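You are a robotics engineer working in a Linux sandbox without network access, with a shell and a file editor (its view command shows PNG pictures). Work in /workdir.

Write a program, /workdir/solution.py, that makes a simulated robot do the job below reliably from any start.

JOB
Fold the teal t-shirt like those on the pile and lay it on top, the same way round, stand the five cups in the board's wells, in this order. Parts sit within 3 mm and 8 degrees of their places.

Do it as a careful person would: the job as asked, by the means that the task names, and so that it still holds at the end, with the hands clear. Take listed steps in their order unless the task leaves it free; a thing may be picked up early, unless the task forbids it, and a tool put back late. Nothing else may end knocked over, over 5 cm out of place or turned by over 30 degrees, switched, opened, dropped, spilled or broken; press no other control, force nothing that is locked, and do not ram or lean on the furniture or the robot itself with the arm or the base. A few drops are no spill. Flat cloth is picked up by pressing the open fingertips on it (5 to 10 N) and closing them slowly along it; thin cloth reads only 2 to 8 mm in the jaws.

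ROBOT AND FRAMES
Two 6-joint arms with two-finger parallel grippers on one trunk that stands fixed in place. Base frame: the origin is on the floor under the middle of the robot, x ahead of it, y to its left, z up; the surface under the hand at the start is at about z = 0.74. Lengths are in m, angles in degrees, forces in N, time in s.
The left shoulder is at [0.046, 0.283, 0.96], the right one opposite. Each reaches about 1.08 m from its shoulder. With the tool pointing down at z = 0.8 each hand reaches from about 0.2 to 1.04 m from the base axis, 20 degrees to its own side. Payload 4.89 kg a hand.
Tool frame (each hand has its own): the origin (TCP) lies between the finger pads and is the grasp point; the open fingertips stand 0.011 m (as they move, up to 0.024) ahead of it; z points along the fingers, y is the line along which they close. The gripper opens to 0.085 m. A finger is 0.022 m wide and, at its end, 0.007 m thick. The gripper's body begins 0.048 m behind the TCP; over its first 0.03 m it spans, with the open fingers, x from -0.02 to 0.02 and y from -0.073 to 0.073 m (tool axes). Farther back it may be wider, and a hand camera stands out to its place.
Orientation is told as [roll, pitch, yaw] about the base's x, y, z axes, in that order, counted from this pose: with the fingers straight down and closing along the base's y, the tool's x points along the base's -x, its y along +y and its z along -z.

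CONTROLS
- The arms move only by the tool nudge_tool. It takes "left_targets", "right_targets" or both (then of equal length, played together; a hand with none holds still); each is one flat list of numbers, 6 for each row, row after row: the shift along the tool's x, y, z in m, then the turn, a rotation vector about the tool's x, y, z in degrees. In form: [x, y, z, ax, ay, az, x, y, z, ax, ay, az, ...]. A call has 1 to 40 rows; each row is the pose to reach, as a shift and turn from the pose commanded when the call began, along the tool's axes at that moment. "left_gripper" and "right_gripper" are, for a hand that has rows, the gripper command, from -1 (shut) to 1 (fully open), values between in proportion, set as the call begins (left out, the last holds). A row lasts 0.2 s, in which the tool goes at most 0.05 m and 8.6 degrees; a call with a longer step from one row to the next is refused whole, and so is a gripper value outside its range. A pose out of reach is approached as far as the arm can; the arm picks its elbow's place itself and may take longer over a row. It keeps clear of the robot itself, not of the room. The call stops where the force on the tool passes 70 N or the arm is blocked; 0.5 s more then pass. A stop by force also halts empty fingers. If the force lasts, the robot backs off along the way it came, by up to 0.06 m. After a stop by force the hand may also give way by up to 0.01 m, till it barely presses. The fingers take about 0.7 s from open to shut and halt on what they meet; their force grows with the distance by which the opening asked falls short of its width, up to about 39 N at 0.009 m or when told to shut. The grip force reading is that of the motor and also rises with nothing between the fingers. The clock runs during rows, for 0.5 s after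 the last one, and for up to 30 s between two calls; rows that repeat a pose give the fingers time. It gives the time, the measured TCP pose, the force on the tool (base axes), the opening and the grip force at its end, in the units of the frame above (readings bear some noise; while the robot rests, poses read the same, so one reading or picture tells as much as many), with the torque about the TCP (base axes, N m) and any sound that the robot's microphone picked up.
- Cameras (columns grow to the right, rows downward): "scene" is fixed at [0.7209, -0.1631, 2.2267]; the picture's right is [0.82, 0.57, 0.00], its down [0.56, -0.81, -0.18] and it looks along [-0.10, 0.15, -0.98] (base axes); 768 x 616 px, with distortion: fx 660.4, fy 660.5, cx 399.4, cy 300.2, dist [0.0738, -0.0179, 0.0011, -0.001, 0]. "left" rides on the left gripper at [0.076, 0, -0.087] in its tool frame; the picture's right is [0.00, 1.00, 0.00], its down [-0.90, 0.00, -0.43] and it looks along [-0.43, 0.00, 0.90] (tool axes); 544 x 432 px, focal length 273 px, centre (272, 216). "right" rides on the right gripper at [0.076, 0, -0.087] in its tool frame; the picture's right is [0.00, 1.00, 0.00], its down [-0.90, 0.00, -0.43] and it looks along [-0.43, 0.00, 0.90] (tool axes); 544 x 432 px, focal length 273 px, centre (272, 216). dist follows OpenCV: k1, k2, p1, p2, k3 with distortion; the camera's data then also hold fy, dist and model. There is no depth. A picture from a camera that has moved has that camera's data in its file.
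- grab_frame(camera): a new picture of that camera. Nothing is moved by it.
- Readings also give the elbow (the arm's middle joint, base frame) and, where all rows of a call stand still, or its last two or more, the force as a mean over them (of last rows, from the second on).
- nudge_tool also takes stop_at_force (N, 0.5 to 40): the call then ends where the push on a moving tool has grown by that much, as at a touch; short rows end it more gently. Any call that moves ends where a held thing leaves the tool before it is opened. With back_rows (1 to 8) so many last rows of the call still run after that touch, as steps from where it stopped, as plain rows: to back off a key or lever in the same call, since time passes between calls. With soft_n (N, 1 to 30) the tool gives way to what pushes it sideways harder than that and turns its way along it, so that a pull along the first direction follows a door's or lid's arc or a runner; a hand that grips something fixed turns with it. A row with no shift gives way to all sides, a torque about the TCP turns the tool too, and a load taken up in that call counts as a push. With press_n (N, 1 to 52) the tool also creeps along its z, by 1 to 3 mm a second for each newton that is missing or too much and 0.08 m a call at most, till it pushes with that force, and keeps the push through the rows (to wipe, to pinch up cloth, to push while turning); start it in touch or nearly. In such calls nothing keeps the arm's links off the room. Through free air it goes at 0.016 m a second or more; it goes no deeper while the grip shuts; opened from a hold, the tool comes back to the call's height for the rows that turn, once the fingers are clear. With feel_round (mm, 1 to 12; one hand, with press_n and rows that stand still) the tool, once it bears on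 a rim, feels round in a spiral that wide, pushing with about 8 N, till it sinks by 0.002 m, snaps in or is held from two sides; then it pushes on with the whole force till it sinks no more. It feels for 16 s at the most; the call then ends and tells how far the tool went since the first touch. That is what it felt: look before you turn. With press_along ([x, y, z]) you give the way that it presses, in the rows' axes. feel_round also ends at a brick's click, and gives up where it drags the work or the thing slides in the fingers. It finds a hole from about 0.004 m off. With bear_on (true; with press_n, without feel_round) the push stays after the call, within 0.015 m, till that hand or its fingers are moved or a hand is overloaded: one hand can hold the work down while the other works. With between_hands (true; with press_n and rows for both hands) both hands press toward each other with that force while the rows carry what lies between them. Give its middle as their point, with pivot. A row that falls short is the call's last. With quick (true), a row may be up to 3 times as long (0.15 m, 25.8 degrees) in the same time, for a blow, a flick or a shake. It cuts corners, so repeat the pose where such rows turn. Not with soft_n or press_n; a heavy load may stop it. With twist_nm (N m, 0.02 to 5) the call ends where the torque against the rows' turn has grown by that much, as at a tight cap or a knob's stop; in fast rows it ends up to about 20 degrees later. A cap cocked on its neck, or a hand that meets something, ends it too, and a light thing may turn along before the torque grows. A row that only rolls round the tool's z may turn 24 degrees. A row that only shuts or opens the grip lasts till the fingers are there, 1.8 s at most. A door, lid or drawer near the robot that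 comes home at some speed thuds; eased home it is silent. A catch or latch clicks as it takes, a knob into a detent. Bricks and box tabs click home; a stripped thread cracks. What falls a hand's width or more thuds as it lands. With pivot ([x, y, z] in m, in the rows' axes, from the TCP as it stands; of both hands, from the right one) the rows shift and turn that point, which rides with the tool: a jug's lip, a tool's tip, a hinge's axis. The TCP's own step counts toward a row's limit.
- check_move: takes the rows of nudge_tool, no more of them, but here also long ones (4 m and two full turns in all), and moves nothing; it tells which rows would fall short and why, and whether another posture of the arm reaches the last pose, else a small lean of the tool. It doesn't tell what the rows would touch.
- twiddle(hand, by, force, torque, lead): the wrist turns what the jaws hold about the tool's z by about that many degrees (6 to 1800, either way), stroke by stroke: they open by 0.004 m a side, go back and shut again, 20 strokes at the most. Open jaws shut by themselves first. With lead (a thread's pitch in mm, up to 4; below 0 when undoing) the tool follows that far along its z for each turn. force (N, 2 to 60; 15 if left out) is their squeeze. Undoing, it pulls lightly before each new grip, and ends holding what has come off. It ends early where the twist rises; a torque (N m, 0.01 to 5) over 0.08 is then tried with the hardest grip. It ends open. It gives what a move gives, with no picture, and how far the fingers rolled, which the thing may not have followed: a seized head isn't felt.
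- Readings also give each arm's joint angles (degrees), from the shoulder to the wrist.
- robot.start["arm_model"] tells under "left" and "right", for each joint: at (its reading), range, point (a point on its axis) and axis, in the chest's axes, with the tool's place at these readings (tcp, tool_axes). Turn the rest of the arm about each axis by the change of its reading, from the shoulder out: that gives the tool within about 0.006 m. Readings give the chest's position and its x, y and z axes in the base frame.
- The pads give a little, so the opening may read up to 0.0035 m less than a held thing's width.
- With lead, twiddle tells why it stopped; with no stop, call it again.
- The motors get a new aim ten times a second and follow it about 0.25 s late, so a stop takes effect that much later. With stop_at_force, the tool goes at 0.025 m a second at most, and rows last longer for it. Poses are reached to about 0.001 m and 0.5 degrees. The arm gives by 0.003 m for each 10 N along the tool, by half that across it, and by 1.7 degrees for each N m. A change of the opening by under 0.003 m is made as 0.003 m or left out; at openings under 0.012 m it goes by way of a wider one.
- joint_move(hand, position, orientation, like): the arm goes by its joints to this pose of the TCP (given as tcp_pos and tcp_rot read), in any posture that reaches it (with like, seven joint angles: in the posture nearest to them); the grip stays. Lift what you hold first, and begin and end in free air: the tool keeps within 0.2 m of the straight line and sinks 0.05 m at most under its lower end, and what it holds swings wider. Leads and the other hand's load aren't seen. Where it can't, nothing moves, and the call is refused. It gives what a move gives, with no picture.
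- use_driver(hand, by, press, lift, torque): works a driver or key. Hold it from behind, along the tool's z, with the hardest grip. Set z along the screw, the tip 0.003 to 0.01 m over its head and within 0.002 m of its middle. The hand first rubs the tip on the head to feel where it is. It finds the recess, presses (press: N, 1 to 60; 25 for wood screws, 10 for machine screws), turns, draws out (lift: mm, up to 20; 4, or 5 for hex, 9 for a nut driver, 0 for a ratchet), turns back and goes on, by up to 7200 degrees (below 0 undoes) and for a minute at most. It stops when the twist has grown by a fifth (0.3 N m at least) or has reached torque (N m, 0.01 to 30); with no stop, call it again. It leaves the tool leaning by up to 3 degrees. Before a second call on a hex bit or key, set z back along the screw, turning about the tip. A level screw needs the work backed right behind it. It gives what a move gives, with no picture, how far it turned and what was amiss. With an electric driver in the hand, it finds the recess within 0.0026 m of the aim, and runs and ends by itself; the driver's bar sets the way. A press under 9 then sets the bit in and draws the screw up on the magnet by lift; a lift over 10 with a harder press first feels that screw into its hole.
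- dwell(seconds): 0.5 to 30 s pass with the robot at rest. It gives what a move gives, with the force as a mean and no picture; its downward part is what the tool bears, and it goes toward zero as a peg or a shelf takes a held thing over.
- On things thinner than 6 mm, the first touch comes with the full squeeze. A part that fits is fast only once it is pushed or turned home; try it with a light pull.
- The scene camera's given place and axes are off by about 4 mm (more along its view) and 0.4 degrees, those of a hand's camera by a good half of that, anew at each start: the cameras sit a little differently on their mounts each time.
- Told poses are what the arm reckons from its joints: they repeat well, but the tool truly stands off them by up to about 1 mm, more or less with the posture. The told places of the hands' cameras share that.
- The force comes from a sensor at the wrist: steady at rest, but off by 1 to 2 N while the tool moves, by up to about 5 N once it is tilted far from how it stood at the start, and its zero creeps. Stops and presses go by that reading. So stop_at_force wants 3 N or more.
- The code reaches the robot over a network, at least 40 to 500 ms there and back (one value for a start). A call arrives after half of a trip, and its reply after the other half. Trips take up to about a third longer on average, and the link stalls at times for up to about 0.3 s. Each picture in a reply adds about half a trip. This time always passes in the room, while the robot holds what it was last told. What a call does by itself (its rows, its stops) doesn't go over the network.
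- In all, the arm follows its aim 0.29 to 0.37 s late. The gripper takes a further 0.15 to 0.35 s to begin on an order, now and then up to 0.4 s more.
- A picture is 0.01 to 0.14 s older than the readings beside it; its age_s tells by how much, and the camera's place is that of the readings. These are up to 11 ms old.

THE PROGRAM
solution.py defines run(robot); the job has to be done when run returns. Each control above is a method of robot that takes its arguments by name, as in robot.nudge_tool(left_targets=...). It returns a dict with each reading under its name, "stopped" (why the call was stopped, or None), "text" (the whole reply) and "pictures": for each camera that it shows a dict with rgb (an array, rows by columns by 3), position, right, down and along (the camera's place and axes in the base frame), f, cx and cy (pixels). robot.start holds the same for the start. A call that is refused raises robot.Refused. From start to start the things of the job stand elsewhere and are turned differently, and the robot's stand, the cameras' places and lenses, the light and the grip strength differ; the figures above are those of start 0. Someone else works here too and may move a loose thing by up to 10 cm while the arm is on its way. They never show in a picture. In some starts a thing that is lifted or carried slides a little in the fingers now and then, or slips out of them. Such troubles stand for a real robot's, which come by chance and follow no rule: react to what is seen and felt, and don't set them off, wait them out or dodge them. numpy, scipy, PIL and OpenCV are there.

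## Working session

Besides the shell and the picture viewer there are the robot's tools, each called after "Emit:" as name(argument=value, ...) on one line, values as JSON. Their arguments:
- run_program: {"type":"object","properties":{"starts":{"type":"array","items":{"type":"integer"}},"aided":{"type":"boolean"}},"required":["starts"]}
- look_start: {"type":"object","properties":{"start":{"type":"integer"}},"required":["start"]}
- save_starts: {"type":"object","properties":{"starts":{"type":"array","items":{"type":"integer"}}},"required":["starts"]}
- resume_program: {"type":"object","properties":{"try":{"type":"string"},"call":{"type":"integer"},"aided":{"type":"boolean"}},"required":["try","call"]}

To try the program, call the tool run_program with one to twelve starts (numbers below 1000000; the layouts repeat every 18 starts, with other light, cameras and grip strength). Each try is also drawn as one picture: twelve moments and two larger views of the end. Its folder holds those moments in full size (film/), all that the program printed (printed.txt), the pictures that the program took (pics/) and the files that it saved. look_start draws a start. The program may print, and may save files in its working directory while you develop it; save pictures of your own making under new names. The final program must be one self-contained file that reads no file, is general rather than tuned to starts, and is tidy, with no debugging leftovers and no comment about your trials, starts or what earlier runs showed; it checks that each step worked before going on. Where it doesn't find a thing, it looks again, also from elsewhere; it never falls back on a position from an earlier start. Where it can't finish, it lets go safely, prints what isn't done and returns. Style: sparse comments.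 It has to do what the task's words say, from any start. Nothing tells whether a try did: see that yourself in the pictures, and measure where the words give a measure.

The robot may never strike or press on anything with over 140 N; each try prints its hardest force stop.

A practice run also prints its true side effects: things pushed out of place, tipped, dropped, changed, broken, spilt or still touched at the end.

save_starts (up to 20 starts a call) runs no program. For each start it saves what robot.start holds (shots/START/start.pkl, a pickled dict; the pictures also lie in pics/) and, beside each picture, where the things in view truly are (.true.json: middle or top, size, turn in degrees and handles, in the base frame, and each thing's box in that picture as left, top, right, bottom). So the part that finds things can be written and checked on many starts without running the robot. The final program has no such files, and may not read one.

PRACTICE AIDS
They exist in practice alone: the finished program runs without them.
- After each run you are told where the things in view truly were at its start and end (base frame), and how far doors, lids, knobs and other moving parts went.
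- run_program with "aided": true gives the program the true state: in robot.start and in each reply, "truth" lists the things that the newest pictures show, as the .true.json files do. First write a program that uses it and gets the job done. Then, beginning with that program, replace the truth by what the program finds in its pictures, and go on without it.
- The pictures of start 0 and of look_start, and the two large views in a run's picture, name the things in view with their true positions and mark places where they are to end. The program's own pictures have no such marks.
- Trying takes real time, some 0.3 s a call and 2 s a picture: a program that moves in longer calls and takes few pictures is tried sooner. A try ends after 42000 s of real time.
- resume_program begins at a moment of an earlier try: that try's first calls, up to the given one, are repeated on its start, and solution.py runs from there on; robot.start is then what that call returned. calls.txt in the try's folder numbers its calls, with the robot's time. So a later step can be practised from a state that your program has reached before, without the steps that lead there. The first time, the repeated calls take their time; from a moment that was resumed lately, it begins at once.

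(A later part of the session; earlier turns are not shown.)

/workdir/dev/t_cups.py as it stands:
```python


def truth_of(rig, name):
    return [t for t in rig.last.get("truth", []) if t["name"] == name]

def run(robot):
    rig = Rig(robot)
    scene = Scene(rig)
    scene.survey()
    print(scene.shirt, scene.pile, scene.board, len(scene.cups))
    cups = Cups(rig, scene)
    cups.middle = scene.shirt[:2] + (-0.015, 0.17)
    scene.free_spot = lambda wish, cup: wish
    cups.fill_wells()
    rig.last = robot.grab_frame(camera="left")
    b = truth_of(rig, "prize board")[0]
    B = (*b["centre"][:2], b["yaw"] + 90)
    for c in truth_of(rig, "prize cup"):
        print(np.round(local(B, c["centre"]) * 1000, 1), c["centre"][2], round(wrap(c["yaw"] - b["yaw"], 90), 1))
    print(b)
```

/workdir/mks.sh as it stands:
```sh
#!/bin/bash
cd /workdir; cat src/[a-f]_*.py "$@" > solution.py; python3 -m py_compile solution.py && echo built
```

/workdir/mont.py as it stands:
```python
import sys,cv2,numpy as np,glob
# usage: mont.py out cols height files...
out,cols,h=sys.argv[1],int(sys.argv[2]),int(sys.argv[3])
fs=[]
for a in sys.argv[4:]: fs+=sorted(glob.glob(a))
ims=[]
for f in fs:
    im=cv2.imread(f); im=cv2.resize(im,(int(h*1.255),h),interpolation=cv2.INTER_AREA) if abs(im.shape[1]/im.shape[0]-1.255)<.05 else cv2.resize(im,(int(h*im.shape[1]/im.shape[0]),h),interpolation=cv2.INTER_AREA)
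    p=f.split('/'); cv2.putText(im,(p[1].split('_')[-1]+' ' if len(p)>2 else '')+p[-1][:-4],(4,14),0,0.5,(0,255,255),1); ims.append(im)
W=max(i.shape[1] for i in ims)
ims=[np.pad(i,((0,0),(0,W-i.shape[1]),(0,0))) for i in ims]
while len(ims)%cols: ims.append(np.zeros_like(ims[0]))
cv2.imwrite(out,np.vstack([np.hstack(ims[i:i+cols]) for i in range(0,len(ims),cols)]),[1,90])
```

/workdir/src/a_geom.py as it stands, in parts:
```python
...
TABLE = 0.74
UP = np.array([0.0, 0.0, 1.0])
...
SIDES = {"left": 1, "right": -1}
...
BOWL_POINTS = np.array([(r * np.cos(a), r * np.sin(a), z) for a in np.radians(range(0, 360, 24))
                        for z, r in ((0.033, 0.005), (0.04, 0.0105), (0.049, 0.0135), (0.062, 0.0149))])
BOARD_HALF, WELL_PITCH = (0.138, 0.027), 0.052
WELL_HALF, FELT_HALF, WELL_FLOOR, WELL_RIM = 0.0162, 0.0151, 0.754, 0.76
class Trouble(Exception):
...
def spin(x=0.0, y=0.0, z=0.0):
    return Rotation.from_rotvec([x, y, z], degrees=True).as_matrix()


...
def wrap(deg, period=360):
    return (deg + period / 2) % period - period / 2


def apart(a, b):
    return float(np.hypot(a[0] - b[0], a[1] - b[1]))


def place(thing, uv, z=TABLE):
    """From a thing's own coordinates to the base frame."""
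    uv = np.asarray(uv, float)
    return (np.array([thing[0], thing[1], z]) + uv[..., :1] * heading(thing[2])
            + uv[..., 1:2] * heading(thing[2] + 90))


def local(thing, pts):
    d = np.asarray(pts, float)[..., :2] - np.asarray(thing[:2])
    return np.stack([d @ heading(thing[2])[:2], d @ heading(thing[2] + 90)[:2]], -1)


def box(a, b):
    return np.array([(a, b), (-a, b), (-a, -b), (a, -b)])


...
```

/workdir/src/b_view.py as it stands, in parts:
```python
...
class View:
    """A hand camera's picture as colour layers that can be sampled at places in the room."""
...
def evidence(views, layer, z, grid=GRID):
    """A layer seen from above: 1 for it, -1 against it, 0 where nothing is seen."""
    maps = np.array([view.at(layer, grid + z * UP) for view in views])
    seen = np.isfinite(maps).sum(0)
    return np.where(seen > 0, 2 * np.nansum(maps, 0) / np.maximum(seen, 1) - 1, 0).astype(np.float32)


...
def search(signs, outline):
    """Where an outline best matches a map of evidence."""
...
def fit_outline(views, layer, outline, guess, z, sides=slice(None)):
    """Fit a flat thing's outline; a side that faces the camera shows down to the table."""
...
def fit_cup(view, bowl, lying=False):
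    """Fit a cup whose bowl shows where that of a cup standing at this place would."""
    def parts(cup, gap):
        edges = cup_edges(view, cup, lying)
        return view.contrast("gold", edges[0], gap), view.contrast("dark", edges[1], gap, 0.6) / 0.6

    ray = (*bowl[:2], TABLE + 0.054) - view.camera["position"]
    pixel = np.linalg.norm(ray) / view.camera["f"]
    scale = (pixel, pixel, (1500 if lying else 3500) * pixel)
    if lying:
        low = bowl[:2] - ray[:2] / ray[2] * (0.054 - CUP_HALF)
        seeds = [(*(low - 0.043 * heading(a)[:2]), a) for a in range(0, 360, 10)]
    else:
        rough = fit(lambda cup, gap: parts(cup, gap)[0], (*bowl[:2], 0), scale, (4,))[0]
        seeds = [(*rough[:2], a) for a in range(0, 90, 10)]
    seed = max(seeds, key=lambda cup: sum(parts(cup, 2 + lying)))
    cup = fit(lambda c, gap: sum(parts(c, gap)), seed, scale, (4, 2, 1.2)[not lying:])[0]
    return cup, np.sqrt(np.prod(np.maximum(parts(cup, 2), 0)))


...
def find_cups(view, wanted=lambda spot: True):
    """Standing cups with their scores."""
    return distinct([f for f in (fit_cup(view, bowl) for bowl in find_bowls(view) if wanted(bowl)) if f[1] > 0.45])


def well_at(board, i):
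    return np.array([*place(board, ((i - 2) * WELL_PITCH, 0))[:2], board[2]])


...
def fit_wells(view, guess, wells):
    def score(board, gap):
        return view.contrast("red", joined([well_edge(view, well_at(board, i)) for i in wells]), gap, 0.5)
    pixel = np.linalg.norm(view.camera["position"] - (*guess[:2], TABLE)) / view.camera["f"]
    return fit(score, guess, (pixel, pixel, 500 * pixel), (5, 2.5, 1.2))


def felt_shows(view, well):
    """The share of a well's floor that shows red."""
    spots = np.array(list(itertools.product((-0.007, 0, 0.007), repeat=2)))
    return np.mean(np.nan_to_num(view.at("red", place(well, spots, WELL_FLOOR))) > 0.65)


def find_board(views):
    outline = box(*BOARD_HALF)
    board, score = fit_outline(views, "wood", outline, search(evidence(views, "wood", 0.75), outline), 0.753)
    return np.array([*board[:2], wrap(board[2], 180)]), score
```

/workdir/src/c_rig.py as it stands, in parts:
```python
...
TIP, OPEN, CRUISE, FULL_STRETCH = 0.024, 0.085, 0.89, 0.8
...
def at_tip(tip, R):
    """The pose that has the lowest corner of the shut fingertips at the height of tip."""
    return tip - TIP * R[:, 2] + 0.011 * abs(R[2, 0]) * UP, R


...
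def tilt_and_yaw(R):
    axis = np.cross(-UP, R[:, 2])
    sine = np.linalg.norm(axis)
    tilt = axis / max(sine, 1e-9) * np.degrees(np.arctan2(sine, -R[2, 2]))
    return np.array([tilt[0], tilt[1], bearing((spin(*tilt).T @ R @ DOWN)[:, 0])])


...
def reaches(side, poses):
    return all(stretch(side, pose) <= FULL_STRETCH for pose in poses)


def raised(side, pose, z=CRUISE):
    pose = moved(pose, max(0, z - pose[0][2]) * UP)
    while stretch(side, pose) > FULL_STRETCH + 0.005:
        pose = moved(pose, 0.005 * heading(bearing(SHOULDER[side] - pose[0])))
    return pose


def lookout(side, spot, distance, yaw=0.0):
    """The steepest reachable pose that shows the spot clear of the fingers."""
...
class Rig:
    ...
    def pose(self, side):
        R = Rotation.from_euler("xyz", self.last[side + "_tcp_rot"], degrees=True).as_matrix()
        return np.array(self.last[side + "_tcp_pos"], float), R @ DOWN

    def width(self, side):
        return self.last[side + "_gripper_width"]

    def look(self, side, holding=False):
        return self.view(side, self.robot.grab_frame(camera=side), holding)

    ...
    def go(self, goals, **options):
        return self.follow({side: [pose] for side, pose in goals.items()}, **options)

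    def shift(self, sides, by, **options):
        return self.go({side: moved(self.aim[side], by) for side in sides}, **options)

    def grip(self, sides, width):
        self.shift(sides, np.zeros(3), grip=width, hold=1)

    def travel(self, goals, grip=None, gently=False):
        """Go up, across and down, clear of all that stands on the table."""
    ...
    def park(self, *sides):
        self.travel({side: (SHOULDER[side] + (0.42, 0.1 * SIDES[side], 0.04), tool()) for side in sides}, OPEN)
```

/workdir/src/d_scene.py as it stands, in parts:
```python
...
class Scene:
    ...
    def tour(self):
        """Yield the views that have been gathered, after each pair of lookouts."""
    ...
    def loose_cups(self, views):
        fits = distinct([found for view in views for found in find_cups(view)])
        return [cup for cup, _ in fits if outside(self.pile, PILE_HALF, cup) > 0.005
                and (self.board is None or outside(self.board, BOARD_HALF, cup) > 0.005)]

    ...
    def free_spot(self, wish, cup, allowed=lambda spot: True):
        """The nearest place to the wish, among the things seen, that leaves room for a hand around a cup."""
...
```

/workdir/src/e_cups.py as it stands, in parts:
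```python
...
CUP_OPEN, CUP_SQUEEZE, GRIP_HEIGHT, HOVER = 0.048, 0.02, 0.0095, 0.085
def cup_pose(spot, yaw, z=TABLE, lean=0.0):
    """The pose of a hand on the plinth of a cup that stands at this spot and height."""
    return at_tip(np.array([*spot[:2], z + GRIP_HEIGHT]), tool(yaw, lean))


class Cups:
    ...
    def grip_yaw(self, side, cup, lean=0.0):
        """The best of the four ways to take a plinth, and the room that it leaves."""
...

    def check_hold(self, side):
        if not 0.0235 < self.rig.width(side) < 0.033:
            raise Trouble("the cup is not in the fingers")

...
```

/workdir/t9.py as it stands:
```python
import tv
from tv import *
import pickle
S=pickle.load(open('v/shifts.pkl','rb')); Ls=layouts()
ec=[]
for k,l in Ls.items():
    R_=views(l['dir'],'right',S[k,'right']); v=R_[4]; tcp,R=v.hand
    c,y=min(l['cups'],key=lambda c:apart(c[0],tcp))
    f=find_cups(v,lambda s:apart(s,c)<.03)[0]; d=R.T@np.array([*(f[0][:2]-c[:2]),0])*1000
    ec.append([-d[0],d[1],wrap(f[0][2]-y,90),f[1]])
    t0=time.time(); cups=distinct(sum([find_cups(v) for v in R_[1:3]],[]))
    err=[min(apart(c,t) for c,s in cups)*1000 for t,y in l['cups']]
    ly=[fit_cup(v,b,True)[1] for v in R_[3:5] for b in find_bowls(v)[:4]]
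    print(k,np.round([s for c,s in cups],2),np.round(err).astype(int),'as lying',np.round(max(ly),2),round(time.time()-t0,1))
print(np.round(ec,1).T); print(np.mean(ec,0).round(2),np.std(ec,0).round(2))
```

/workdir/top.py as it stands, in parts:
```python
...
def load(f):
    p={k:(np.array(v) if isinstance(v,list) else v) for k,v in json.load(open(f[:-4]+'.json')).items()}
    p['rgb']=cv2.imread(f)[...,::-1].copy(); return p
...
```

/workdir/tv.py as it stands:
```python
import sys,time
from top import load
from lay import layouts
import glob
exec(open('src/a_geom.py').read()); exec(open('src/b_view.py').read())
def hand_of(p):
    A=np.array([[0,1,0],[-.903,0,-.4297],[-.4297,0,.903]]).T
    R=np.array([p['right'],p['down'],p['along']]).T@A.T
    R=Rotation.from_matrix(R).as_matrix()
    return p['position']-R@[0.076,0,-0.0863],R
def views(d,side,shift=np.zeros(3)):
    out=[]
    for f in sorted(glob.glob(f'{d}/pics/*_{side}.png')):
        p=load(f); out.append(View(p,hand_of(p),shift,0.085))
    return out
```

```bash
cd /workdir && sed -i 's/(\*bowl\[:2\], 0), scale, (4,))\[0\]/(*bowl[:2], 0), scale, (4, 2))[0]/' src/b_view.py && sed -i 's/(0.062, 0.0149))\])/(0.063, 0.015))])/' src/a_geom.py && python3 t9.py | tail -9
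python3 - <<'E'
s=open('/workdir/src/e_cups.py').read()
a=s.index('    def check_hold(')
s=s[:a]+'''    def holds(self, side):
        return 0.0215 < self.rig.width(side) < 0.04

    def check_hold(self, side):
        if not self.holds(side):
            raise Trouble("a cup slipped out of the fingers")
        if abs(self.rig.width(side) - self.held_width) > 0.0006:
            raise Trouble("a cup slid in the fingers")

    def lower(self, side, pose, step=0.0012):
        """Sink toward the pose until something is met; tells whether it was."""
        return bool(self.rig.go({side: pose}, step=step, stop_at_force=4))

    def let_go(self, side):
        self.rig.grip([side], CUP_OPEN)
        self.rig.shift([side], HOVER * UP)

    def pick(self, side, cup, lean=0.0):
        rig, scene = self.rig, self.scene
        yaw, _ = self.grip_yaw(side, cup, lean)
        for _ in range(4):
            rig.travel({side: cup_pose(cup, yaw, TABLE + HOVER, lean)}, CUP_OPEN)
            seen = find_cups(rig.look(side), lambda spot: apart(spot, cup) < 0.03)
            if not seen:
                raise Trouble("a cup is no longer where it was")
            found = seen[0][0]
            scene.cups = [other for other in scene.cups if apart(other, cup) > 0.028] + [found]
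            aimed = apart(found, cup) < 0.006 and abs(wrap(found[2] - yaw, 90)) < 15
            cup, yaw = found, yaw + wrap(found[2] - yaw, 90) if aimed else self.grip_yaw(side, found, lean)[0]
            if aimed:
                break
        rig.go({side: cup_pose(cup, yaw, TABLE + 0.062, lean)}, hold=1)
        if self.lower(side, cup_pose(cup, yaw, TABLE, lean), 0.005):
            raise Trouble("the fingers met something on the way to a cup")
        rig.grip([side], CUP_SQUEEZE)
        self.held_width = rig.width(side)
        if not self.holds(side):
            raise Trouble("the fingers missed a cup")
        scene.cups.pop()
        rig.shift([side], HOVER * UP, step=0.025)
        self.check_hold(side)

    def set_down(self, side, spot):
        """Stand the held cup on the table, however far it hangs out of the fingers."""
        there = np.array([*spot[:2], 0.0])
        yaw, _ = self.grip_yaw(side, there)
        R = spin(z=yaw - tilt_and_yaw(self.rig.aim[side][1])[2]) @ self.rig.aim[side][1]

        def at(height):
            return at_tip(np.array([*spot[:2], TABLE + GRIP_HEIGHT + height]), R)

        self.rig.travel({side: at(0.05)}, gently=True)
        if not self.holds(side):
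            raise Trouble("a cup slipped out of the fingers")
        slid = abs(self.rig.width(side) - self.held_width) > 0.0006
        if slid or not self.lower(side, at(0.009), 0.004):
            self.lower(side, at(-0.004))
        self.let_go(side)
        self.scene.cups.append(there)
        return there

    def clear_away(self, in_the_way):
        """Move aside the cups that would be hit."""
        for cup in [cup for cup in self.scene.cups if in_the_way(cup, 0.0)]:
            spot = self.scene.free_spot(cup, cup, lambda spot: not in_the_way(spot, 0.02))
            self.pick("right", cup)
            self.set_down("right", spot)

    def empty_wells(self):
        rig, scene = self.rig, self.scene
        if scene.board is not None:
            rig.travel({"left": lookout("left", scene.board, 0.3, wrap(scene.board[2] + 90, 180))}, OPEN)
        view = rig.look("left")
        board, score = find_board([view])
        if score < 0.3:
            raise Trouble("the board is not in sight")
        board[2] = scene.board[2] + wrap(board[2] - scene.board[2], 180)
        empty = [i for i in range(5) if felt_shows(view, well_at(board, i)) > 0.7]
        scene.board = fit_wells(view, board, empty)[0] if len(empty) > 1 else board
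        return empty

    def seat(self, empty, lean):
        """Stand the cup in the left hand in the farthest empty well."""
        rig, scene = self.rig, self.scene
        i = max(empty)
        well = well_at(scene.board, i)

        def over(z, off=(0, 0)):
            return cup_pose(place(well, off), well[2], z, lean)

        rig.travel({"left": over(TABLE + HOVER)}, gently=True)
        self.check_hold("left")
        board, score = fit_wells(rig.look("left", holding=True), scene.board, [j for j in empty if i - j < 3])
        print("seat", i, np.round(well_at(board, i) - well, 4), round(score, 2))
        if score < 0.2 or apart(well_at(board, i), well) > 0.008:
            raise Trouble("the board is no longer where it was")
        well[:2] = well_at(board, i)[:2]
        rig.go({"left": over(TABLE + 0.07)}, hold=1)
        if self.lower("left", over(WELL_RIM + 0.005), 0.005):
            raise Trouble("a cup met something on the way to its well")
        for off in 0.0014 * np.array([(0, 0), (1, 0), (-1, 0), (0, 1), (0, -1), (2, 0), (-2, 0)]):
            rig.go({"left": over(WELL_RIM + 0.004, off)}, hold=1)
            self.lower("left", over(WELL_FLOOR - 0.003, off))
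            depth = over(WELL_RIM)[0][2] - rig.pose("left")[0][2]
            print("  depth", off, round(depth, 4), rig.last["left_ft_force"], rig.width("left"))
            self.check_hold("left")
            if depth > 0.0035:
                return self.let_go("left")
            rig.go({"left": over(WELL_RIM + 0.004, off)})
        raise Trouble("a cup would not sink into its well")

    def fill_one(self, empty):
        rig, scene = self.rig, self.scene
        if not scene.cups:
            raise Trouble("no loose cup is in sight")
        well = well_at(scene.board, max(empty))
        lean = next((a for a in (0, 12) if reaches("left", [cup_pose(well, well[2], TABLE + HOVER, a)])), 24)
        cup = max(scene.cups, key=lambda c: self.grip_yaw("right", c)[1] + 0.002 * c[1])
        if cup[1] < -0.25 or self.grip_yaw("left", cup, lean)[1] < 0.004:
            self.pick("right", cup)
            cup = self.set_down("right", scene.free_spot(scene.middle, cup))
        rig.park("right")
        self.pick("left", cup, lean)
        self.seat(empty, lean)

    def recover(self):
        """Put down what is held, then look for the cups anew."""
        rig, scene = self.rig, self.scene
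        for side in SIDES:
            rig.go({side: raised(side, rig.aim[side])})
            if self.holds(side):
                self.set_down(side, scene.free_spot(scene.middle, None))
        for views in scene.tour():
            scene.cups = scene.loose_cups(views)
            print("  cups", np.round(scene.cups, 3))
            if len(scene.cups) >= self.left_to_do:
                break

    def fill_wells(self):
        for _ in range(9):
            try:
                empty = self.empty_wells()
                self.left_to_do = len(empty)
                if not empty:
                    return
                self.fill_one(empty)
            except Trouble as trouble:
                print(self.rig.last["time_s"], trouble, self.rig.width("left"), self.rig.width("right"), self.rig.last["stopped"])
                self.recover()
        print("not every cup is in a well")
'''
open('/workdir/src/e_cups.py','w').write(s)
s=open('/workdir/dev/t_cups.py').read()
s=s.replace("cups.middle = scene.shirt[:2] + (-0.015, 0.17)","scene.middle = scene.shirt[:2] + (-0.015, 0.17)")
s=s[:s.index('    b = truth_of')]+'''    b = truth_of(rig, "prize board")[0]
    B = (*b["centre"][:2], b["yaw"] + 90)
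    print([(*np.round(local(B, c["centre"]) * 1000).astype(int).tolist(), c["centre"][2]) for c in truth_of(rig, "prize cup")])
'''
s=s.replace("    print(scene.shirt, scene.pile, scene.board, len(scene.cups))\n","")
open('/workdir/dev/t_cups.py','w').write(s)
E
./mks.sh dev/t_cups.py
```

```text
[[ 0.   0.5 -0.4  0.4  0.3  1.4  1.   1.6  1.  -0.4 -0.  -0.3  0.8  1.1
   0.7  0.4 -0.3  1.5]
 [-0.5  0.2 -0.2 -0.4  0.5 -1.3 -0.1  0.1 -0.2 -0.6 -0.6 -0.2 -0.4 -0.3
   1.2 -1.2 -0.3 -1.1]
 [ 0.9 -1.4  0.2 -1.   1.1 -2.  -0.2 -1.5 -0.8 -0.3 -0.6 -0.1 -1.1  0.2
   0.7 -0.2 -0.5 -0.5]
 [ 0.8  0.8  0.8  0.7  0.7  0.6  0.8  0.8  0.8  0.8  0.8  0.8  0.6  0.8
   0.7  0.8  0.8  0.8]]
[ 0.51 -0.29 -0.4   0.75] [0.65 0.58 0.81 0.06]
built
```

Emit:
run_program(starts=[36,37,38,39,40,42,43,44], aided=true)

```text
start 36: the program ran to its end; ended at 71 s after 48 calls; force stops 0; side effects: none; picture: runs/019_start36/film.png
truly, at the start (base frame, m): teal t-shirt middle [0.734, 0.05, 0.742], its own corners (two of the hem, then the upper outer ends) [[0.966, 0.216, 0.742], [0.965, -0.117, 0.742], [0.619, -0.203, 0.743], [0.619, 0.302, 0.743]], the middle of its top edge [0.531, 0.05, 0.742], 100% lying open; prize board middle [0.689, 0.433, 0.75], turned -73.0 degrees; prize cup middle [0.635, -0.308, 0.771], turned -105.0 degrees; prize cup middle [0.553, -0.217, 0.771], turned 48.0 degrees; prize cup middle [0.674, -0.387, 0.771], turned 13.0 degrees; prize cup middle [0.52, -0.391, 0.771], turned -89.0 degrees; prize cup middle [0.644, -0.486, 0.771], turned -74.0 degrees; folded teal t-shirt middle [0.87, -0.241, 0.771], turned -78.0 degrees; folded teal t-shirt middle [0.866, -0.248, 0.75], turned -80.0 degrees
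truly, at the end (base frame, m): teal t-shirt middle [0.734, 0.05, 0.742], its own corners (two of the hem, then the upper outer ends) [[0.966, 0.216, 0.742], [0.965, -0.117, 0.742], [0.619, -0.203, 0.743], [0.619, 0.302, 0.743]], the middle of its top edge [0.531, 0.05, 0.742], 100% lying open; prize board middle [0.69, 0.433, 0.75], turned -73.0 degrees; prize cup middle [0.635, -0.308, 0.771], turned -105.0 degrees; prize cup middle [0.553, -0.217, 0.771], turned 48.0 degrees; prize cup middle [0.674, -0.387, 0.771], turned 13.0 degrees; prize cup middle [0.79, 0.463, 0.785], turned -73.0 degrees; prize cup middle [0.644, -0.486, 0.771], turned -74.0 degrees
seat 4 [ 0.0006 -0.0006  0.0193] 0.34
  depth [0. 0.] 0.0056 [-0.5, -0.5, 1.0] 0.0301
[(-269, -693, 0.771), (-321, -582, 0.771), (-255, -779, 0.771), (104, -1, 0.785), (-313, -865, 0.771)]

start 37: the program ran to its end; ended at 305 s after 200 calls; force stops 0; side effects: none; picture: runs/019_start37/film.png
truly, at the start (base frame, m): teal t-shirt middle [0.684, 0.0, 0.742], its own corners (two of the hem, then the upper outer ends) [[0.916, 0.166, 0.742], [0.915, -0.167, 0.742], [0.569, -0.253, 0.743], [0.569, 0.252, 0.743]], the middle of its top edge [0.481, 0.0, 0.742], 100% lying open; prize board middle [0.714, 0.39, 0.75], turned -142.0 degrees; prize cup middle [0.494, -0.275, 0.771], turned -141.0 degrees; prize cup middle [0.628, -0.385, 0.771], turned 145.0 degrees; prize cup middle [0.54, -0.357, 0.771], turned -99.0 degrees; prize cup middle [0.583, -0.543, 0.771], turned -109.0 degrees; prize cup middle [0.547, -0.48, 0.771], turned -103.0 degrees; folded teal t-shirt middle [0.807, -0.363, 0.771], turned -77.0 degrees; folded teal t-shirt middle [0.803, -0.37, 0.75],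 turned -79.0 degrees
truly, at the end (base frame, m): teal t-shirt middle [0.684, 0.0, 0.742], its own corners (two of the hem, then the upper outer ends) [[0.916, 0.166, 0.742], [0.915, -0.167, 0.742], [0.569, -0.253, 0.743], [0.569, 0.252, 0.743]], the middle of its top edge [0.481, 0.0, 0.742], 100% lying open; prize board middle [0.715, 0.391, 0.75], turned -142.0 degrees; prize cup middle [0.716, 0.39, 0.785], turned 128.0 degrees; prize cup middle [0.684, 0.431, 0.785], turned 128.0 degrees; prize cup middle [0.781, 0.309, 0.785], turned -142.0 degrees; prize cup middle [0.67, 0.487, 0.764], turned 39.0 degrees; prize cup middle [0.748, 0.35, 0.785], turned -142.0 degrees; folded teal t-shirt middle [0.807, -0.363, 0.771], turned -77.0 degrees; folded teal t-shirt middle [0.803, -0.37, 0.75], turned -79.0 degrees
seat 4 [ 0.0019 -0.0018  0.0535] 0.36
  depth [0. 0.] 0.0062 [0.4, -0.2, 0.0] 0.03
seat 3 [ 0.0017 -0.0024 -0.0472] 0.33
  depth [0. 0.] 0.0059 [0.1, -0.3, 0.3] 0.03
seat 2 [ 0.0013 -0.0016  0.0516] 0.35
  depth [0. 0.] 0.0018 [0.1, -0.3, -0.8] 0.03
  depth [0.0014 0.    ] 0.0064 [0.2, 0.8, 0.5] 0.03
seat 1 [ 0.0011 -0.0018  0.0611] 0.34
  depth [0. 0.] 0.0046 [-0.5, -0.1, 0.0] 0.03
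281.7 a cup slipped out of the fingers 0.0201 0.0851 stopped in row 9 (left hand): the held thing left the tool; the commanded pose is now the measured one
  cups []
  cups []
  cups []
[(1, 0, 0.785), (-51, 0, 0.785), (105, 2, 0.785), (-103, 24, 0.764), (53, 1, 0.785)]

start 38: the program ran to its end; ended at 387 s after 244 calls; force stops 0; side effects: none; picture: runs/019_start38/film.png
truly, at the start (base frame, m): teal t-shirt middle [0.834, 0.0, 0.742], its own corners (two of the hem, then the upper outer ends) [[1.066, 0.166, 0.742], [1.065, -0.167, 0.742], [0.719, -0.253, 0.743], [0.719, 0.252, 0.743]], the middle of its top edge [0.631, 0.0, 0.742], 100% lying open; prize board middle [0.794, 0.436, 0.75], turned 35.0 degrees; prize cup middle [0.636, -0.365, 0.771], turned -117.0 degrees; prize cup middle [0.726, -0.456, 0.771], turned 159.0 degrees; prize cup middle [0.778, -0.526, 0.771], turned -95.0 degrees; prize cup middle [0.811, -0.323, 0.771], turned -117.0 degrees; prize cup middle [0.849, -0.201, 0.771], turned 105.0 degrees
truly, at the end (base frame, m): teal t-shirt middle [0.834, 0.0, 0.742], its own corners (two of the hem, then the upper outer ends) [[1.066, 0.166, 0.742], [1.065, -0.167, 0.742], [0.719, -0.253, 0.743], [0.719, 0.252, 0.743]], the middle of its top edge [0.631, 0.0, 0.742], 100% lying open; prize board middle [0.793, 0.436, 0.75], turned 34.0 degrees; prize cup middle [0.793, 0.437, 0.785], turned -146.0 degrees; prize cup middle [0.764, 0.479, 0.785], turned 124.0 degrees; prize cup middle [0.822, 0.394, 0.785], turned -145.0 degrees; prize cup middle [0.735, 0.522, 0.785], turned -146.0 degrees; prize cup middle [0.852, 0.352, 0.785], turned 34.0 degrees
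seat 4 [ 0.0002 -0.0018  0.0502] 0.31
  depth [0. 0.] 0.0057 [-0.5, -0.4, 0.8] 0.03
seat 3 [-0.0003 -0.0022 -0.0378] 0.32
  depth [0. 0.] 0.0021 [-0.2, -0.5, 1.0] 0.03
  depth [0.0014 0.    ] 0.0022 [0.2, -0.4, 1.1] 0.03
  depth [-0.0014  0.    ] 0.0022 [-0.3, -0.4, 1.2] 0.03
  depth [0.     0.0014] -0.0022 [0.1, -0.2, -0.1] 0.03
  depth [ 0.     -0.0014] 0.0022 [0.2, 0.1, 1.2] 0.03
  depth [0.0028 0.    ] -0.0033 [-0.3, -0.4, 0.9] 0.03
  depth [-0.0028  0.    ] -0.0026 [-0.2, -1.5, 0.1] 0.03
148.6 a cup would not sink into its well 0.03 0.0852 None
  cups [[ 0.625  0.171  0.571]
 [ 0.638 -0.362 62.507]
 [ 0.813 -0.321 63.074]
 [ 0.728 -0.453 67.652]]
seat 3 [-0.0005 -0.0023 -0.0473] 0.3
  depth [0. 0.] 0.0059 [-0.1, -0.5, 0.9] 0.03
seat 2 [ 2.000e-04 -2.000e-03  2.452e-01] 0.31
  depth [0. 0.] 0.0037 [-0.6, -0.9, 1.3] 0.03
seat 1 [-0.0002 -0.0027 -0.1598] 0.32
  depth [0. 0.] 0.0066 [-0.3, -0.5, 1.8] 0.03
seat 0 [-0.0001 -0.0017  0.0353] 0.31
  depth [0. 0.] 0.0042 [-0.2, -0.7, 1.5] 0.03
[(1, -1, 0.785), (52, 0, 0.785), (-51, -1, 0.785), (104, 0, 0.785), (-103, -2, 0.785)]

start 39: the program ran to its end; ended at 344 s after 229 calls; force stops 0; side effects: none; picture: runs/019_start39/film.png
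truly, at the start (base frame, m): teal t-shirt middle [0.734, 0.05, 0.742], its own corners (two of the hem, then the upper outer ends) [[0.966, 0.216, 0.742], [0.965, -0.117, 0.742], [0.619, -0.203, 0.743], [0.619, 0.302, 0.743]], the middle of its top edge [0.531, 0.05, 0.742], 100% lying open; prize board middle [0.67, 0.46, 0.75], turned -150.0 degrees; prize cup middle [0.523, -0.281, 0.771], turned -171.0 degrees; prize cup middle [0.642, -0.251, 0.771], turned -22.0 degrees; prize cup middle [0.58, -0.388, 0.771], turned 98.0 degrees; prize cup middle [0.588, -0.26, 0.771], turned -173.0 degrees; prize cup middle [0.615, -0.503, 0.771], turned 32.0 degrees; folded teal t-shirt middle [0.817, -0.274, 0.771], turned -89.0 degrees; folded teal t-shirt middle [0.812, -0.28, 0.75], turned -92.0 degrees
truly, at the end (base frame, m): teal t-shirt middle [0.734, 0.05, 0.742], its own corners (two of the hem, then the upper outer ends) [[0.966, 0.216, 0.742], [0.965, -0.117, 0.742], [0.619, -0.203, 0.743], [0.619, 0.302, 0.743]], the middle of its top edge [0.531, 0.05, 0.742], 100% lying open; prize board middle [0.67, 0.46, 0.75], turned -150.0 degrees; prize cup middle [0.529, 0.273, 0.755], turned 136.0 degrees; prize cup middle [0.64, -0.251, 0.771], turned -14.0 degrees; prize cup middle [0.695, 0.414, 0.785], turned 30.0 degrees; prize cup middle [0.721, 0.369, 0.785], turned 120.0 degrees; prize cup middle [0.615, -0.503, 0.771], turned 32.0 degrees; folded teal t-shirt middle [0.817, -0.274, 0.771], turned -89.0 degrees; folded teal t-shirt middle [0.812, -0.28, 0.75], turned -92.0 degrees
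seat 4 [-0.0003 -0.      0.0291] 0.33
  depth [0. 0.] 0.0063 [0.0, 0.1, 0.9] 0.0301
86.5 a cup slipped out of the fingers 0.0848 0.02 None
  cups [[ 0.582 -0.387  7.535]
 [ 0.644 -0.252 68.47 ]
 [ 0.523 -0.281  3.369]
 [ 0.617 -0.502 32.191]]
138.8 a cup slipped out of the fingers 0.02 0.0848 stopped in row 4 (left hand): the held thing left the tool; the commanded pose is now the measured one
  cups [[ 0.582 -0.387  6.918]
 [ 0.643 -0.252 68.255]
 [ 0.617 -0.502 31.58 ]]
  cups [[ 0.582 -0.387  6.918]
 [ 0.643 -0.252 68.255]
 [ 0.617 -0.502 31.58 ]
 [ 0.52   0.29  17.808]]
160.3 a cup is no longer where it was 0.0484 0.0848 None
  cups [[ 0.582 -0.387  7.128]
 [ 0.643 -0.251 68.525]
 [ 0.616 -0.502 31.239]]
  cups [[ 0.582 -0.387  7.128]
 [ 0.643 -0.251 68.525]
 [ 0.616 -0.502 31.239]
 [ 0.52   0.289 18.325]]
183.8 a cup is no longer where it was 0.0484 0.0848 None
  cups [[ 0.582 -0.387  6.325]
 [ 0.643 -0.252 67.693]
 [ 0.617 -0.502 31.514]]
  cups [[ 0.582 -0.387  6.325]
 [ 0.643 -0.252 67.693]
 [ 0.617 -0.502 31.514]
 [ 0.52   0.29  11.365]]
206.2 a cup is no longer where it was 0.0484 0.0848 None
  cups [[ 0.582 -0.387  6.541]
 [ 0.643 -0.25  69.727]
 [ 0.616 -0.502 32.551]]
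  cups [[ 0.582 -0.387  6.541]
 [ 0.643 -0.25  69.727]
 [ 0.616 -0.502 32.551]
 [ 0.52   0.291 16.881]]
230.6 a cup is no longer where it was 0.0484 0.0848 None
  cups [[ 0.582 -0.387  5.804]
 [ 0.643 -0.252 67.563]
 [ 0.616 -0.502 32.202]]
  cups [[ 0.582 -0.387  5.804]
 [ 0.643 -0.252 67.563]
 [ 0.616 -0.502 32.202]]
  cups [[ 0.582 -0.387  5.804]
 [ 0.617 -0.503 31.426]
 [ 0.643 -0.252 67.563]]
seat 3 [ 0.0001 -0.0001 -0.0317] 0.34
  depth [0. 0.] 0.0061 [0.1, 0.2, 0.3] 0.0301
328.6 a cup slipped out of the fingers 0.0848 0.02 stopped in row 4 (right hand): the held thing left the tool; the commanded pose is now the measured one
  cups [[ 0.641 -0.251 77.022]
 [ 0.616 -0.502 31.15 ]]
  cups [[ 0.641 -0.251 77.022]
 [ 0.616 -0.502 31.15 ]
 [ 0.52   0.29  19.119]]
not every cup is in a well
[(91, -216, 0.755), (601, -381, 0.771), (52, -1, 0.785), (104, -1, 0.785), (806, -529, 0.771)]

start 40: the program ran to its end; ended at 326 s after 214 calls; force stops 0; side effects: none; picture: runs/019_start40/film.png
truly, at the start (base frame, m): teal t-shirt middle [0.684, 0.15, 0.742], its own corners (two of the hem, then the upper outer ends) [[0.916, 0.316, 0.742], [0.915, -0.017, 0.742], [0.569, -0.103, 0.743], [0.569, 0.402, 0.743]], the middle of its top edge [0.481, 0.15, 0.742], 100% lying open; prize board middle [0.753, 0.46, 0.75], turned -82.0 degrees; prize cup middle [0.516, -0.112, 0.771], turned -128.0 degrees; prize cup middle [0.579, -0.151, 0.771], turned -104.0 degrees; prize cup middle [0.476, -0.253, 0.771], turned 55.0 degrees; prize cup middle [0.527, -0.358, 0.771], turned -125.0 degrees; prize cup middle [0.468, -0.182, 0.771], turned 82.0 degrees; folded teal t-shirt middle [0.803, -0.157, 0.771], turned -90.0 degrees; folded teal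 t-shirt middle [0.797, -0.163, 0.75], turned -93.0 degrees
truly, at the end (base frame, m): teal t-shirt middle [0.684, 0.15, 0.742], its own corners (two of the hem, then the upper outer ends) [[0.916, 0.316, 0.742], [0.915, -0.017, 0.742], [0.569, -0.103, 0.743], [0.569, 0.402, 0.743]], the middle of its top edge [0.481, 0.15, 0.742], 100% lying open; prize board middle [0.753, 0.46, 0.75], turned -82.0 degrees; prize cup middle [0.771, 0.6, 0.755], turned 0.0 degrees; prize cup middle [0.857, 0.475, 0.785], turned -82.0 degrees; prize cup middle [0.805, 0.467, 0.785], turned 98.0 degrees; prize cup middle [0.701, 0.453, 0.785], turned -82.0 degrees; prize cup middle [0.754, 0.46, 0.785], turned 98.0 degrees
seat 4 [ 0.0013 -0.0008 -0.014 ] 0.34
  depth [0. 0.] 0.0057 [-0.1, 0.0, 0.5] 0.03
61.7 a cup slipped out of the fingers 0.0201 0.0851 stopped in row 16 (left hand): the held thing left the tool; the commanded pose is now the measured one
  cups [[ 0.47  -0.182 81.668]
 [ 0.478 -0.253 54.83 ]
 [ 0.528 -0.359 50.6  ]]
  cups [[ 0.47  -0.182 81.668]
 [ 0.478 -0.253 54.83 ]
 [ 0.528 -0.359 50.6  ]]
  cups [[ 0.47  -0.182 81.668]
 [ 0.478 -0.253 54.83 ]
 [ 0.528 -0.359 50.6  ]]
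seat 3 [ 0.001  -0.0011 -0.1231] 0.34
  depth [0. 0.] 0.0055 [-0.6, 0.2, 0.6] 0.03
seat 2 [ 0.0012 -0.0007  0.0545] 0.32
  depth [0. 0.] 0.0061 [-0.4, 0.2, 0.5] 0.03
seat 1 [ 0.0006 -0.0002  0.1164] 0.31
  depth [0. 0.] 0.0057 [0.1, 0.1, 0.7] 0.03
237.6 no loose cup is in sight 0.0847 0.0847 None
  cups []
  cups []
  cups []
260.2 no loose cup is in sight 0.0847 0.0847 None
  cups []
  cups []
  cups []
282.6 no loose cup is in sight 0.0847 0.0847 None
  cups []
  cups []
  cups []
305.5 no loose cup is in sight 0.0847 0.0847 None
  cups []
  cups []
  cups []
not every cup is in a well
[(37, 136, 0.755), (105, 0, 0.785), (52, 0, 0.785), (-52, 0, 0.785), (1, 0, 0.785)]

start 42: the program ran to its end; ended at 307 s after 192 calls; force stops 0; side effects: none; picture: runs/019_start42/film.png
truly, at the start (base frame, m): teal t-shirt middle [0.784, 0.0, 0.742], its own corners (two of the hem, then the upper outer ends) [[1.016, 0.166, 0.742], [1.015, -0.167, 0.742], [0.669, -0.253, 0.743], [0.669, 0.252, 0.743]], the middle of its top edge [0.581, 0.0, 0.742], 100% lying open; prize board middle [0.776, 0.404, 0.75], turned -47.0 degrees; prize cup middle [0.576, -0.291, 0.771], turned 149.0 degrees; prize cup middle [0.565, -0.362, 0.771], turned -77.0 degrees; prize cup middle [0.611, -0.485, 0.771], turned 120.0 degrees; prize cup middle [0.623, -0.361, 0.771], turned -108.0 degrees; prize cup middle [0.564, -0.429, 0.771], turned -89.0 degrees
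truly, at the end (base frame, m): teal t-shirt middle [0.784, 0.0, 0.742], its own corners (two of the hem, then the upper outer ends) [[1.016, 0.166, 0.742], [1.015, -0.167, 0.742], [0.669, -0.253, 0.743], [0.669, 0.252, 0.743]], the middle of its top edge [0.581, 0.0, 0.742], 100% lying open; prize board middle [0.776, 0.404, 0.75], turned -47.0 degrees; prize cup middle [0.813, 0.439, 0.785], turned 133.0 degrees; prize cup middle [0.737, 0.368, 0.785], turned 43.0 degrees; prize cup middle [0.775, 0.404, 0.785], turned -137.0 degrees; prize cup middle [0.852, 0.475, 0.785], turned -47.0 degrees; prize cup middle [0.699, 0.334, 0.785], turned -47.0 degrees
seat 4 [-0.0001  0.0005 -0.0305] 0.34
  depth [0. 0.] 0.0058 [0.6, -0.1, 1.5] 0.03
seat 3 [-2.000e-04  1.000e-04 -1.771e-01] 0.35
  depth [0. 0.] 0.0055 [0.2, 0.1, 1.6] 0.03
seat 2 [-0.0008 -0.0001  0.0372] 0.35
  depth [0. 0.] 0.0058 [-0.2, 0.0, 0.1] 0.03
seat 1 [-0.0009 -0.0006 -0.3584] 0.37
  depth [0. 0.] 0.0052 [0.0, -0.1, -0.2] 0.03
seat 0 [-0.0018 -0.0015  0.1868] 0.38
  depth [0. 0.] 0.0051 [0.1, -0.1, 1.3] 0.03
[(51, 0, 0.785), (-53, 0, 0.785), (-1, 1, 0.785), (104, 0, 0.785), (-104, 1, 0.785)]

start 43: the program ran to its end; ended at 252 s after 162 calls; force stops 0; side effects: none; picture: runs/019_start43/film.png
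truly, at the start (base frame, m): teal t-shirt middle [0.834, 0.1, 0.742], its own corners (two of the hem, then the upper outer ends) [[1.066, 0.266, 0.742], [1.065, -0.067, 0.742], [0.719, -0.153, 0.743], [0.719, 0.352, 0.743]], the middle of its top edge [0.631, 0.1, 0.742], 100% lying open; prize board middle [0.853, 0.529, 0.75], turned 69.0 degrees; prize cup middle [0.701, -0.217, 0.771], turned -168.0 degrees; prize cup middle [0.623, -0.328, 0.771], turned -61.0 degrees; prize cup middle [0.726, -0.307, 0.771], turned -147.0 degrees; prize cup middle [0.68, -0.151, 0.771], turned 133.0 degrees; prize cup middle [0.646, -0.216, 0.771], turned -173.0 degrees
truly, at the end (base frame, m): teal t-shirt middle [0.834, 0.1, 0.742], its own corners (two of the hem, then the upper outer ends) [[1.066, 0.266, 0.742], [1.065, -0.067, 0.742], [0.719, -0.153, 0.743], [0.719, 0.352, 0.743]], the middle of its top edge [0.631, 0.1, 0.742], 100% lying open; prize board middle [0.853, 0.529, 0.75], turned 69.0 degrees; prize cup middle [0.853, 0.529, 0.785], turned 159.0 degrees; prize cup middle [0.804, 0.548, 0.785], turned -111.0 degrees; prize cup middle [0.757, 0.566, 0.785], turned 159.0 degrees; prize cup middle [0.902, 0.51, 0.785], turned 159.0 degrees; prize cup middle [0.95, 0.492, 0.785], turned 160.0 degrees
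seat 4 [ 0.0013 -0.0019  0.0861] 0.35
  depth [0. 0.] 0.006 [0.3, 0.2, 0.3] 0.03
seat 3 [ 0.001  -0.0014  0.154 ] 0.38
  depth [0. 0.] 0.0059 [-0.1, 0.3, 0.2] 0.03
seat 2 [ 0.0016 -0.0007  0.3538] 0.38
  depth [0. 0.] 0.0057 [0.6, 0.1, 1.0] 0.03
seat 1 [ 0.0012 -0.0013  0.0193] 0.37
  depth [0. 0.] 0.0058 [0.3, 0.1, 0.4] 0.03
seat 0 [ 0.0009 -0.0008  0.1227] 0.39
  depth [0. 0.] 0.0054 [0.4, 0.7, 0.9] 0.03
[(0, 0, 0.785), (53, 0, 0.785), (103, 0, 0.785), (-53, 0, 0.785), (-104, 0, 0.785)]

start 44: the program ran to its end; ended at 313 s after 183 calls; force stops 0; side effects: none; picture: runs/019_start44/film.png
truly, at the start (base frame, m): teal t-shirt middle [0.784, 0.0, 0.742], its own corners (two of the hem, then the upper outer ends) [[1.016, 0.166, 0.742], [1.015, -0.167, 0.742], [0.669, -0.253, 0.743], [0.669, 0.252, 0.743]], the middle of its top edge [0.581, 0.0, 0.742], 100% lying open; prize board middle [0.725, 0.406, 0.75], turned -151.0 degrees; prize cup middle [0.584, -0.248, 0.771], turned -170.0 degrees; prize cup middle [0.698, -0.472, 0.771], turned -135.0 degrees; prize cup middle [0.58, -0.332, 0.771], turned -172.0 degrees; prize cup middle [0.682, -0.558, 0.771], turned -84.0 degrees; prize cup middle [0.602, -0.455, 0.771], turned -138.0 degrees; folded teal t-shirt middle [0.909, -0.338, 0.771], turned -77.0 degrees; folded teal t-shirt middle [0.905, -0.345, 0.75], turned -79.0 degrees
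truly, at the end (base frame, m): teal t-shirt middle [0.784, 0.0, 0.742], its own corners (two of the hem, then the upper outer ends) [[1.016, 0.166, 0.742], [1.015, -0.167, 0.742], [0.669, -0.253, 0.743], [0.669, 0.252, 0.743]], the middle of its top edge [0.581, 0.0, 0.742], 100% lying open; prize board middle [0.725, 0.406, 0.75], turned -152.0 degrees; prize cup middle [0.775, 0.314, 0.785], turned 119.0 degrees; prize cup middle [0.675, 0.498, 0.785], turned -151.0 degrees; prize cup middle [0.75, 0.361, 0.785], turned 118.0 degrees; prize cup middle [0.725, 0.406, 0.785], turned -151.0 degrees; prize cup middle [0.701, 0.453, 0.785], turned 118.0 degrees
seat 4 [ 0.0002 -0.0009  0.1501] 0.31
  depth [0. 0.] 0.0059 [-0.3, 0.7, 1.1] 0.03
seat 3 [ 0.0006 -0.0011  0.0323] 0.27
  depth [0. 0.] 0.0016 [-0.5, 0.9, 0.3] 0.03
  depth [0.0014 0.    ] 0.0012 [0.8, 0.7, 0.2] 0.03
  depth [-0.0014  0.    ] 0.0059 [0.7, -0.4, 1.2] 0.03
seat 2 [ 1.000e-04 -1.100e-03  1.078e-01] 0.3
  depth [0. 0.] 0.0061 [0.6, 0.1, 1.6] 0.03
seat 1 [-0.0002 -0.0007 -0.0085] 0.29
  depth [0. 0.] 0.0061 [0.4, 0.3, 0.8] 0.03
seat 0 [-9.0000e-04  1.3000e-03  1.0679e+00] 0.31
  depth [0. 0.] 0.0058 [0.6, -0.4, 1.5] 0.03
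[(105, 1, 0.785), (-105, -1, 0.785), (51, 1, 0.785), (0, 0, 0.785), (-53, 1, 0.785)]
```

```bash
cd /workdir
l(){ ls runs/$1/pics/*_left.png | tail -n $2 | head -1; }; python3 mont.py v/a.jpg 3 432 $(l 019_start36 1) $(l 019_start37 1) $(l 019_start40 1) $(l 019_start39 3) $(l 019_start39 14) $(l 019_start38 1)
```

```text
(no output)
```

View /workdir/v/a.jpg

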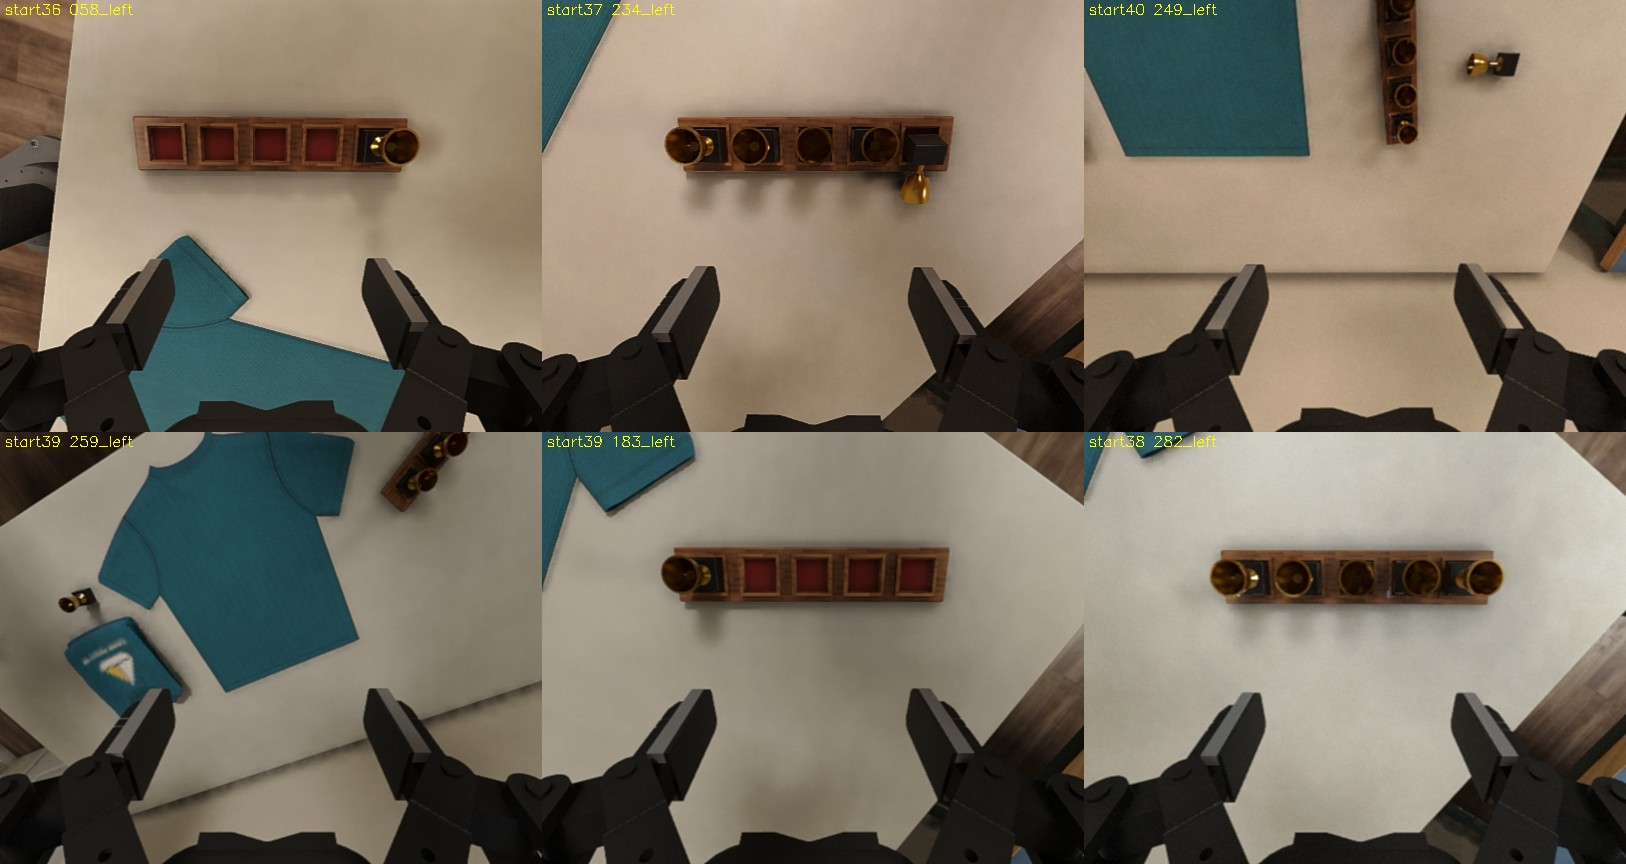

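```bash
cd /workdir && cat > t8.py <<'E'
from tv import *
f=sorted(glob.glob('runs/019_start36/pics/*_left.png'))[-2]
p=load(f); v=View(p,hand_of(p),np.zeros(3),.085)
b,s=find_board([v]); print(f,b,s)
o=box(*BOARD_HALF); print(fit_outline([v],'wood',o,(.689,.433,17),.753))
ev=evidence([v],'wood',.75); print(search(ev,o))
cv2.imwrite('v/a.jpg',cv2.resize(((ev[::-1,::-1]+1)*127).astype(np.uint8),None,fx=2,fy=2))
E
python3 t8.py
```

```text
runs/019_start36/pics/057_left.png [ 0.69846553  0.4367019  16.94512491] 0.6594329481978739
(array([ 0.6991133 ,  0.43698261, 16.97636832]), np.float64(0.6538777059012219))
(np.float64(0.6900000000000004), np.float64(0.4350000000000013), 18)
```

View /workdir/v/a.jpg

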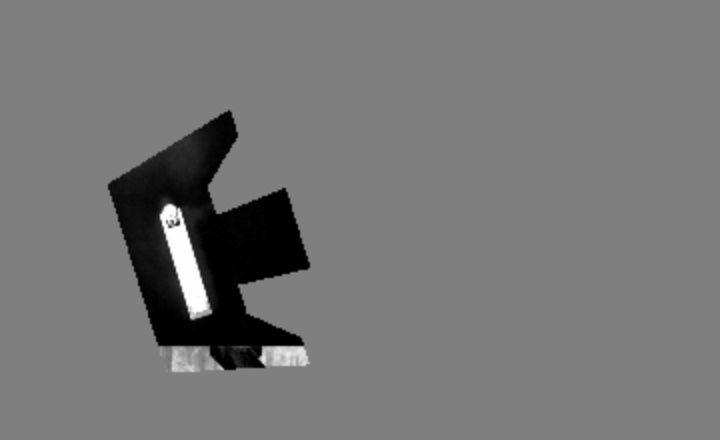

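```bash
cd /workdir && cat > t8.py <<'E'
from tv import *
fs=[sorted(glob.glob('runs/019_start37/pics/*_left.png'))[-1],sorted(glob.glob('runs/019_start38/pics/*_left.png'))[-1],sorted(glob.glob('runs/014_start30/pics/*_right.png'))[4],sorted(glob.glob('runs/014_start35/pics/*_left.png'))[3],'runs/018_start5/pics/053_left.png','runs/018_start5/pics/135_left.png']
rows=[]
for f in fs:
    im=cv2.imread(f); b,g,r=np.log(cv2.GaussianBlur(im.astype(np.float32),(0,0),.7)+8).transpose(2,0,1)
    t=b>np.percentile(b,80); y=g-b-np.median((g-b)[t])
    sl=(slice(90,260),slice(110,440)) if '018' not in f else (slice(200,370),slice(110,440))
    rows.append(np.hstack([im[sl],cv2.applyColorMap(np.clip(y[sl]*255,0,255).astype(np.uint8),cv2.COLORMAP_JET)]))
cv2.imwrite('v/a.jpg',np.hstack([np.vstack(rows[:3]),np.vstack(rows[3:])]))
E
python3 t8.py
```

```text
(no output)
```

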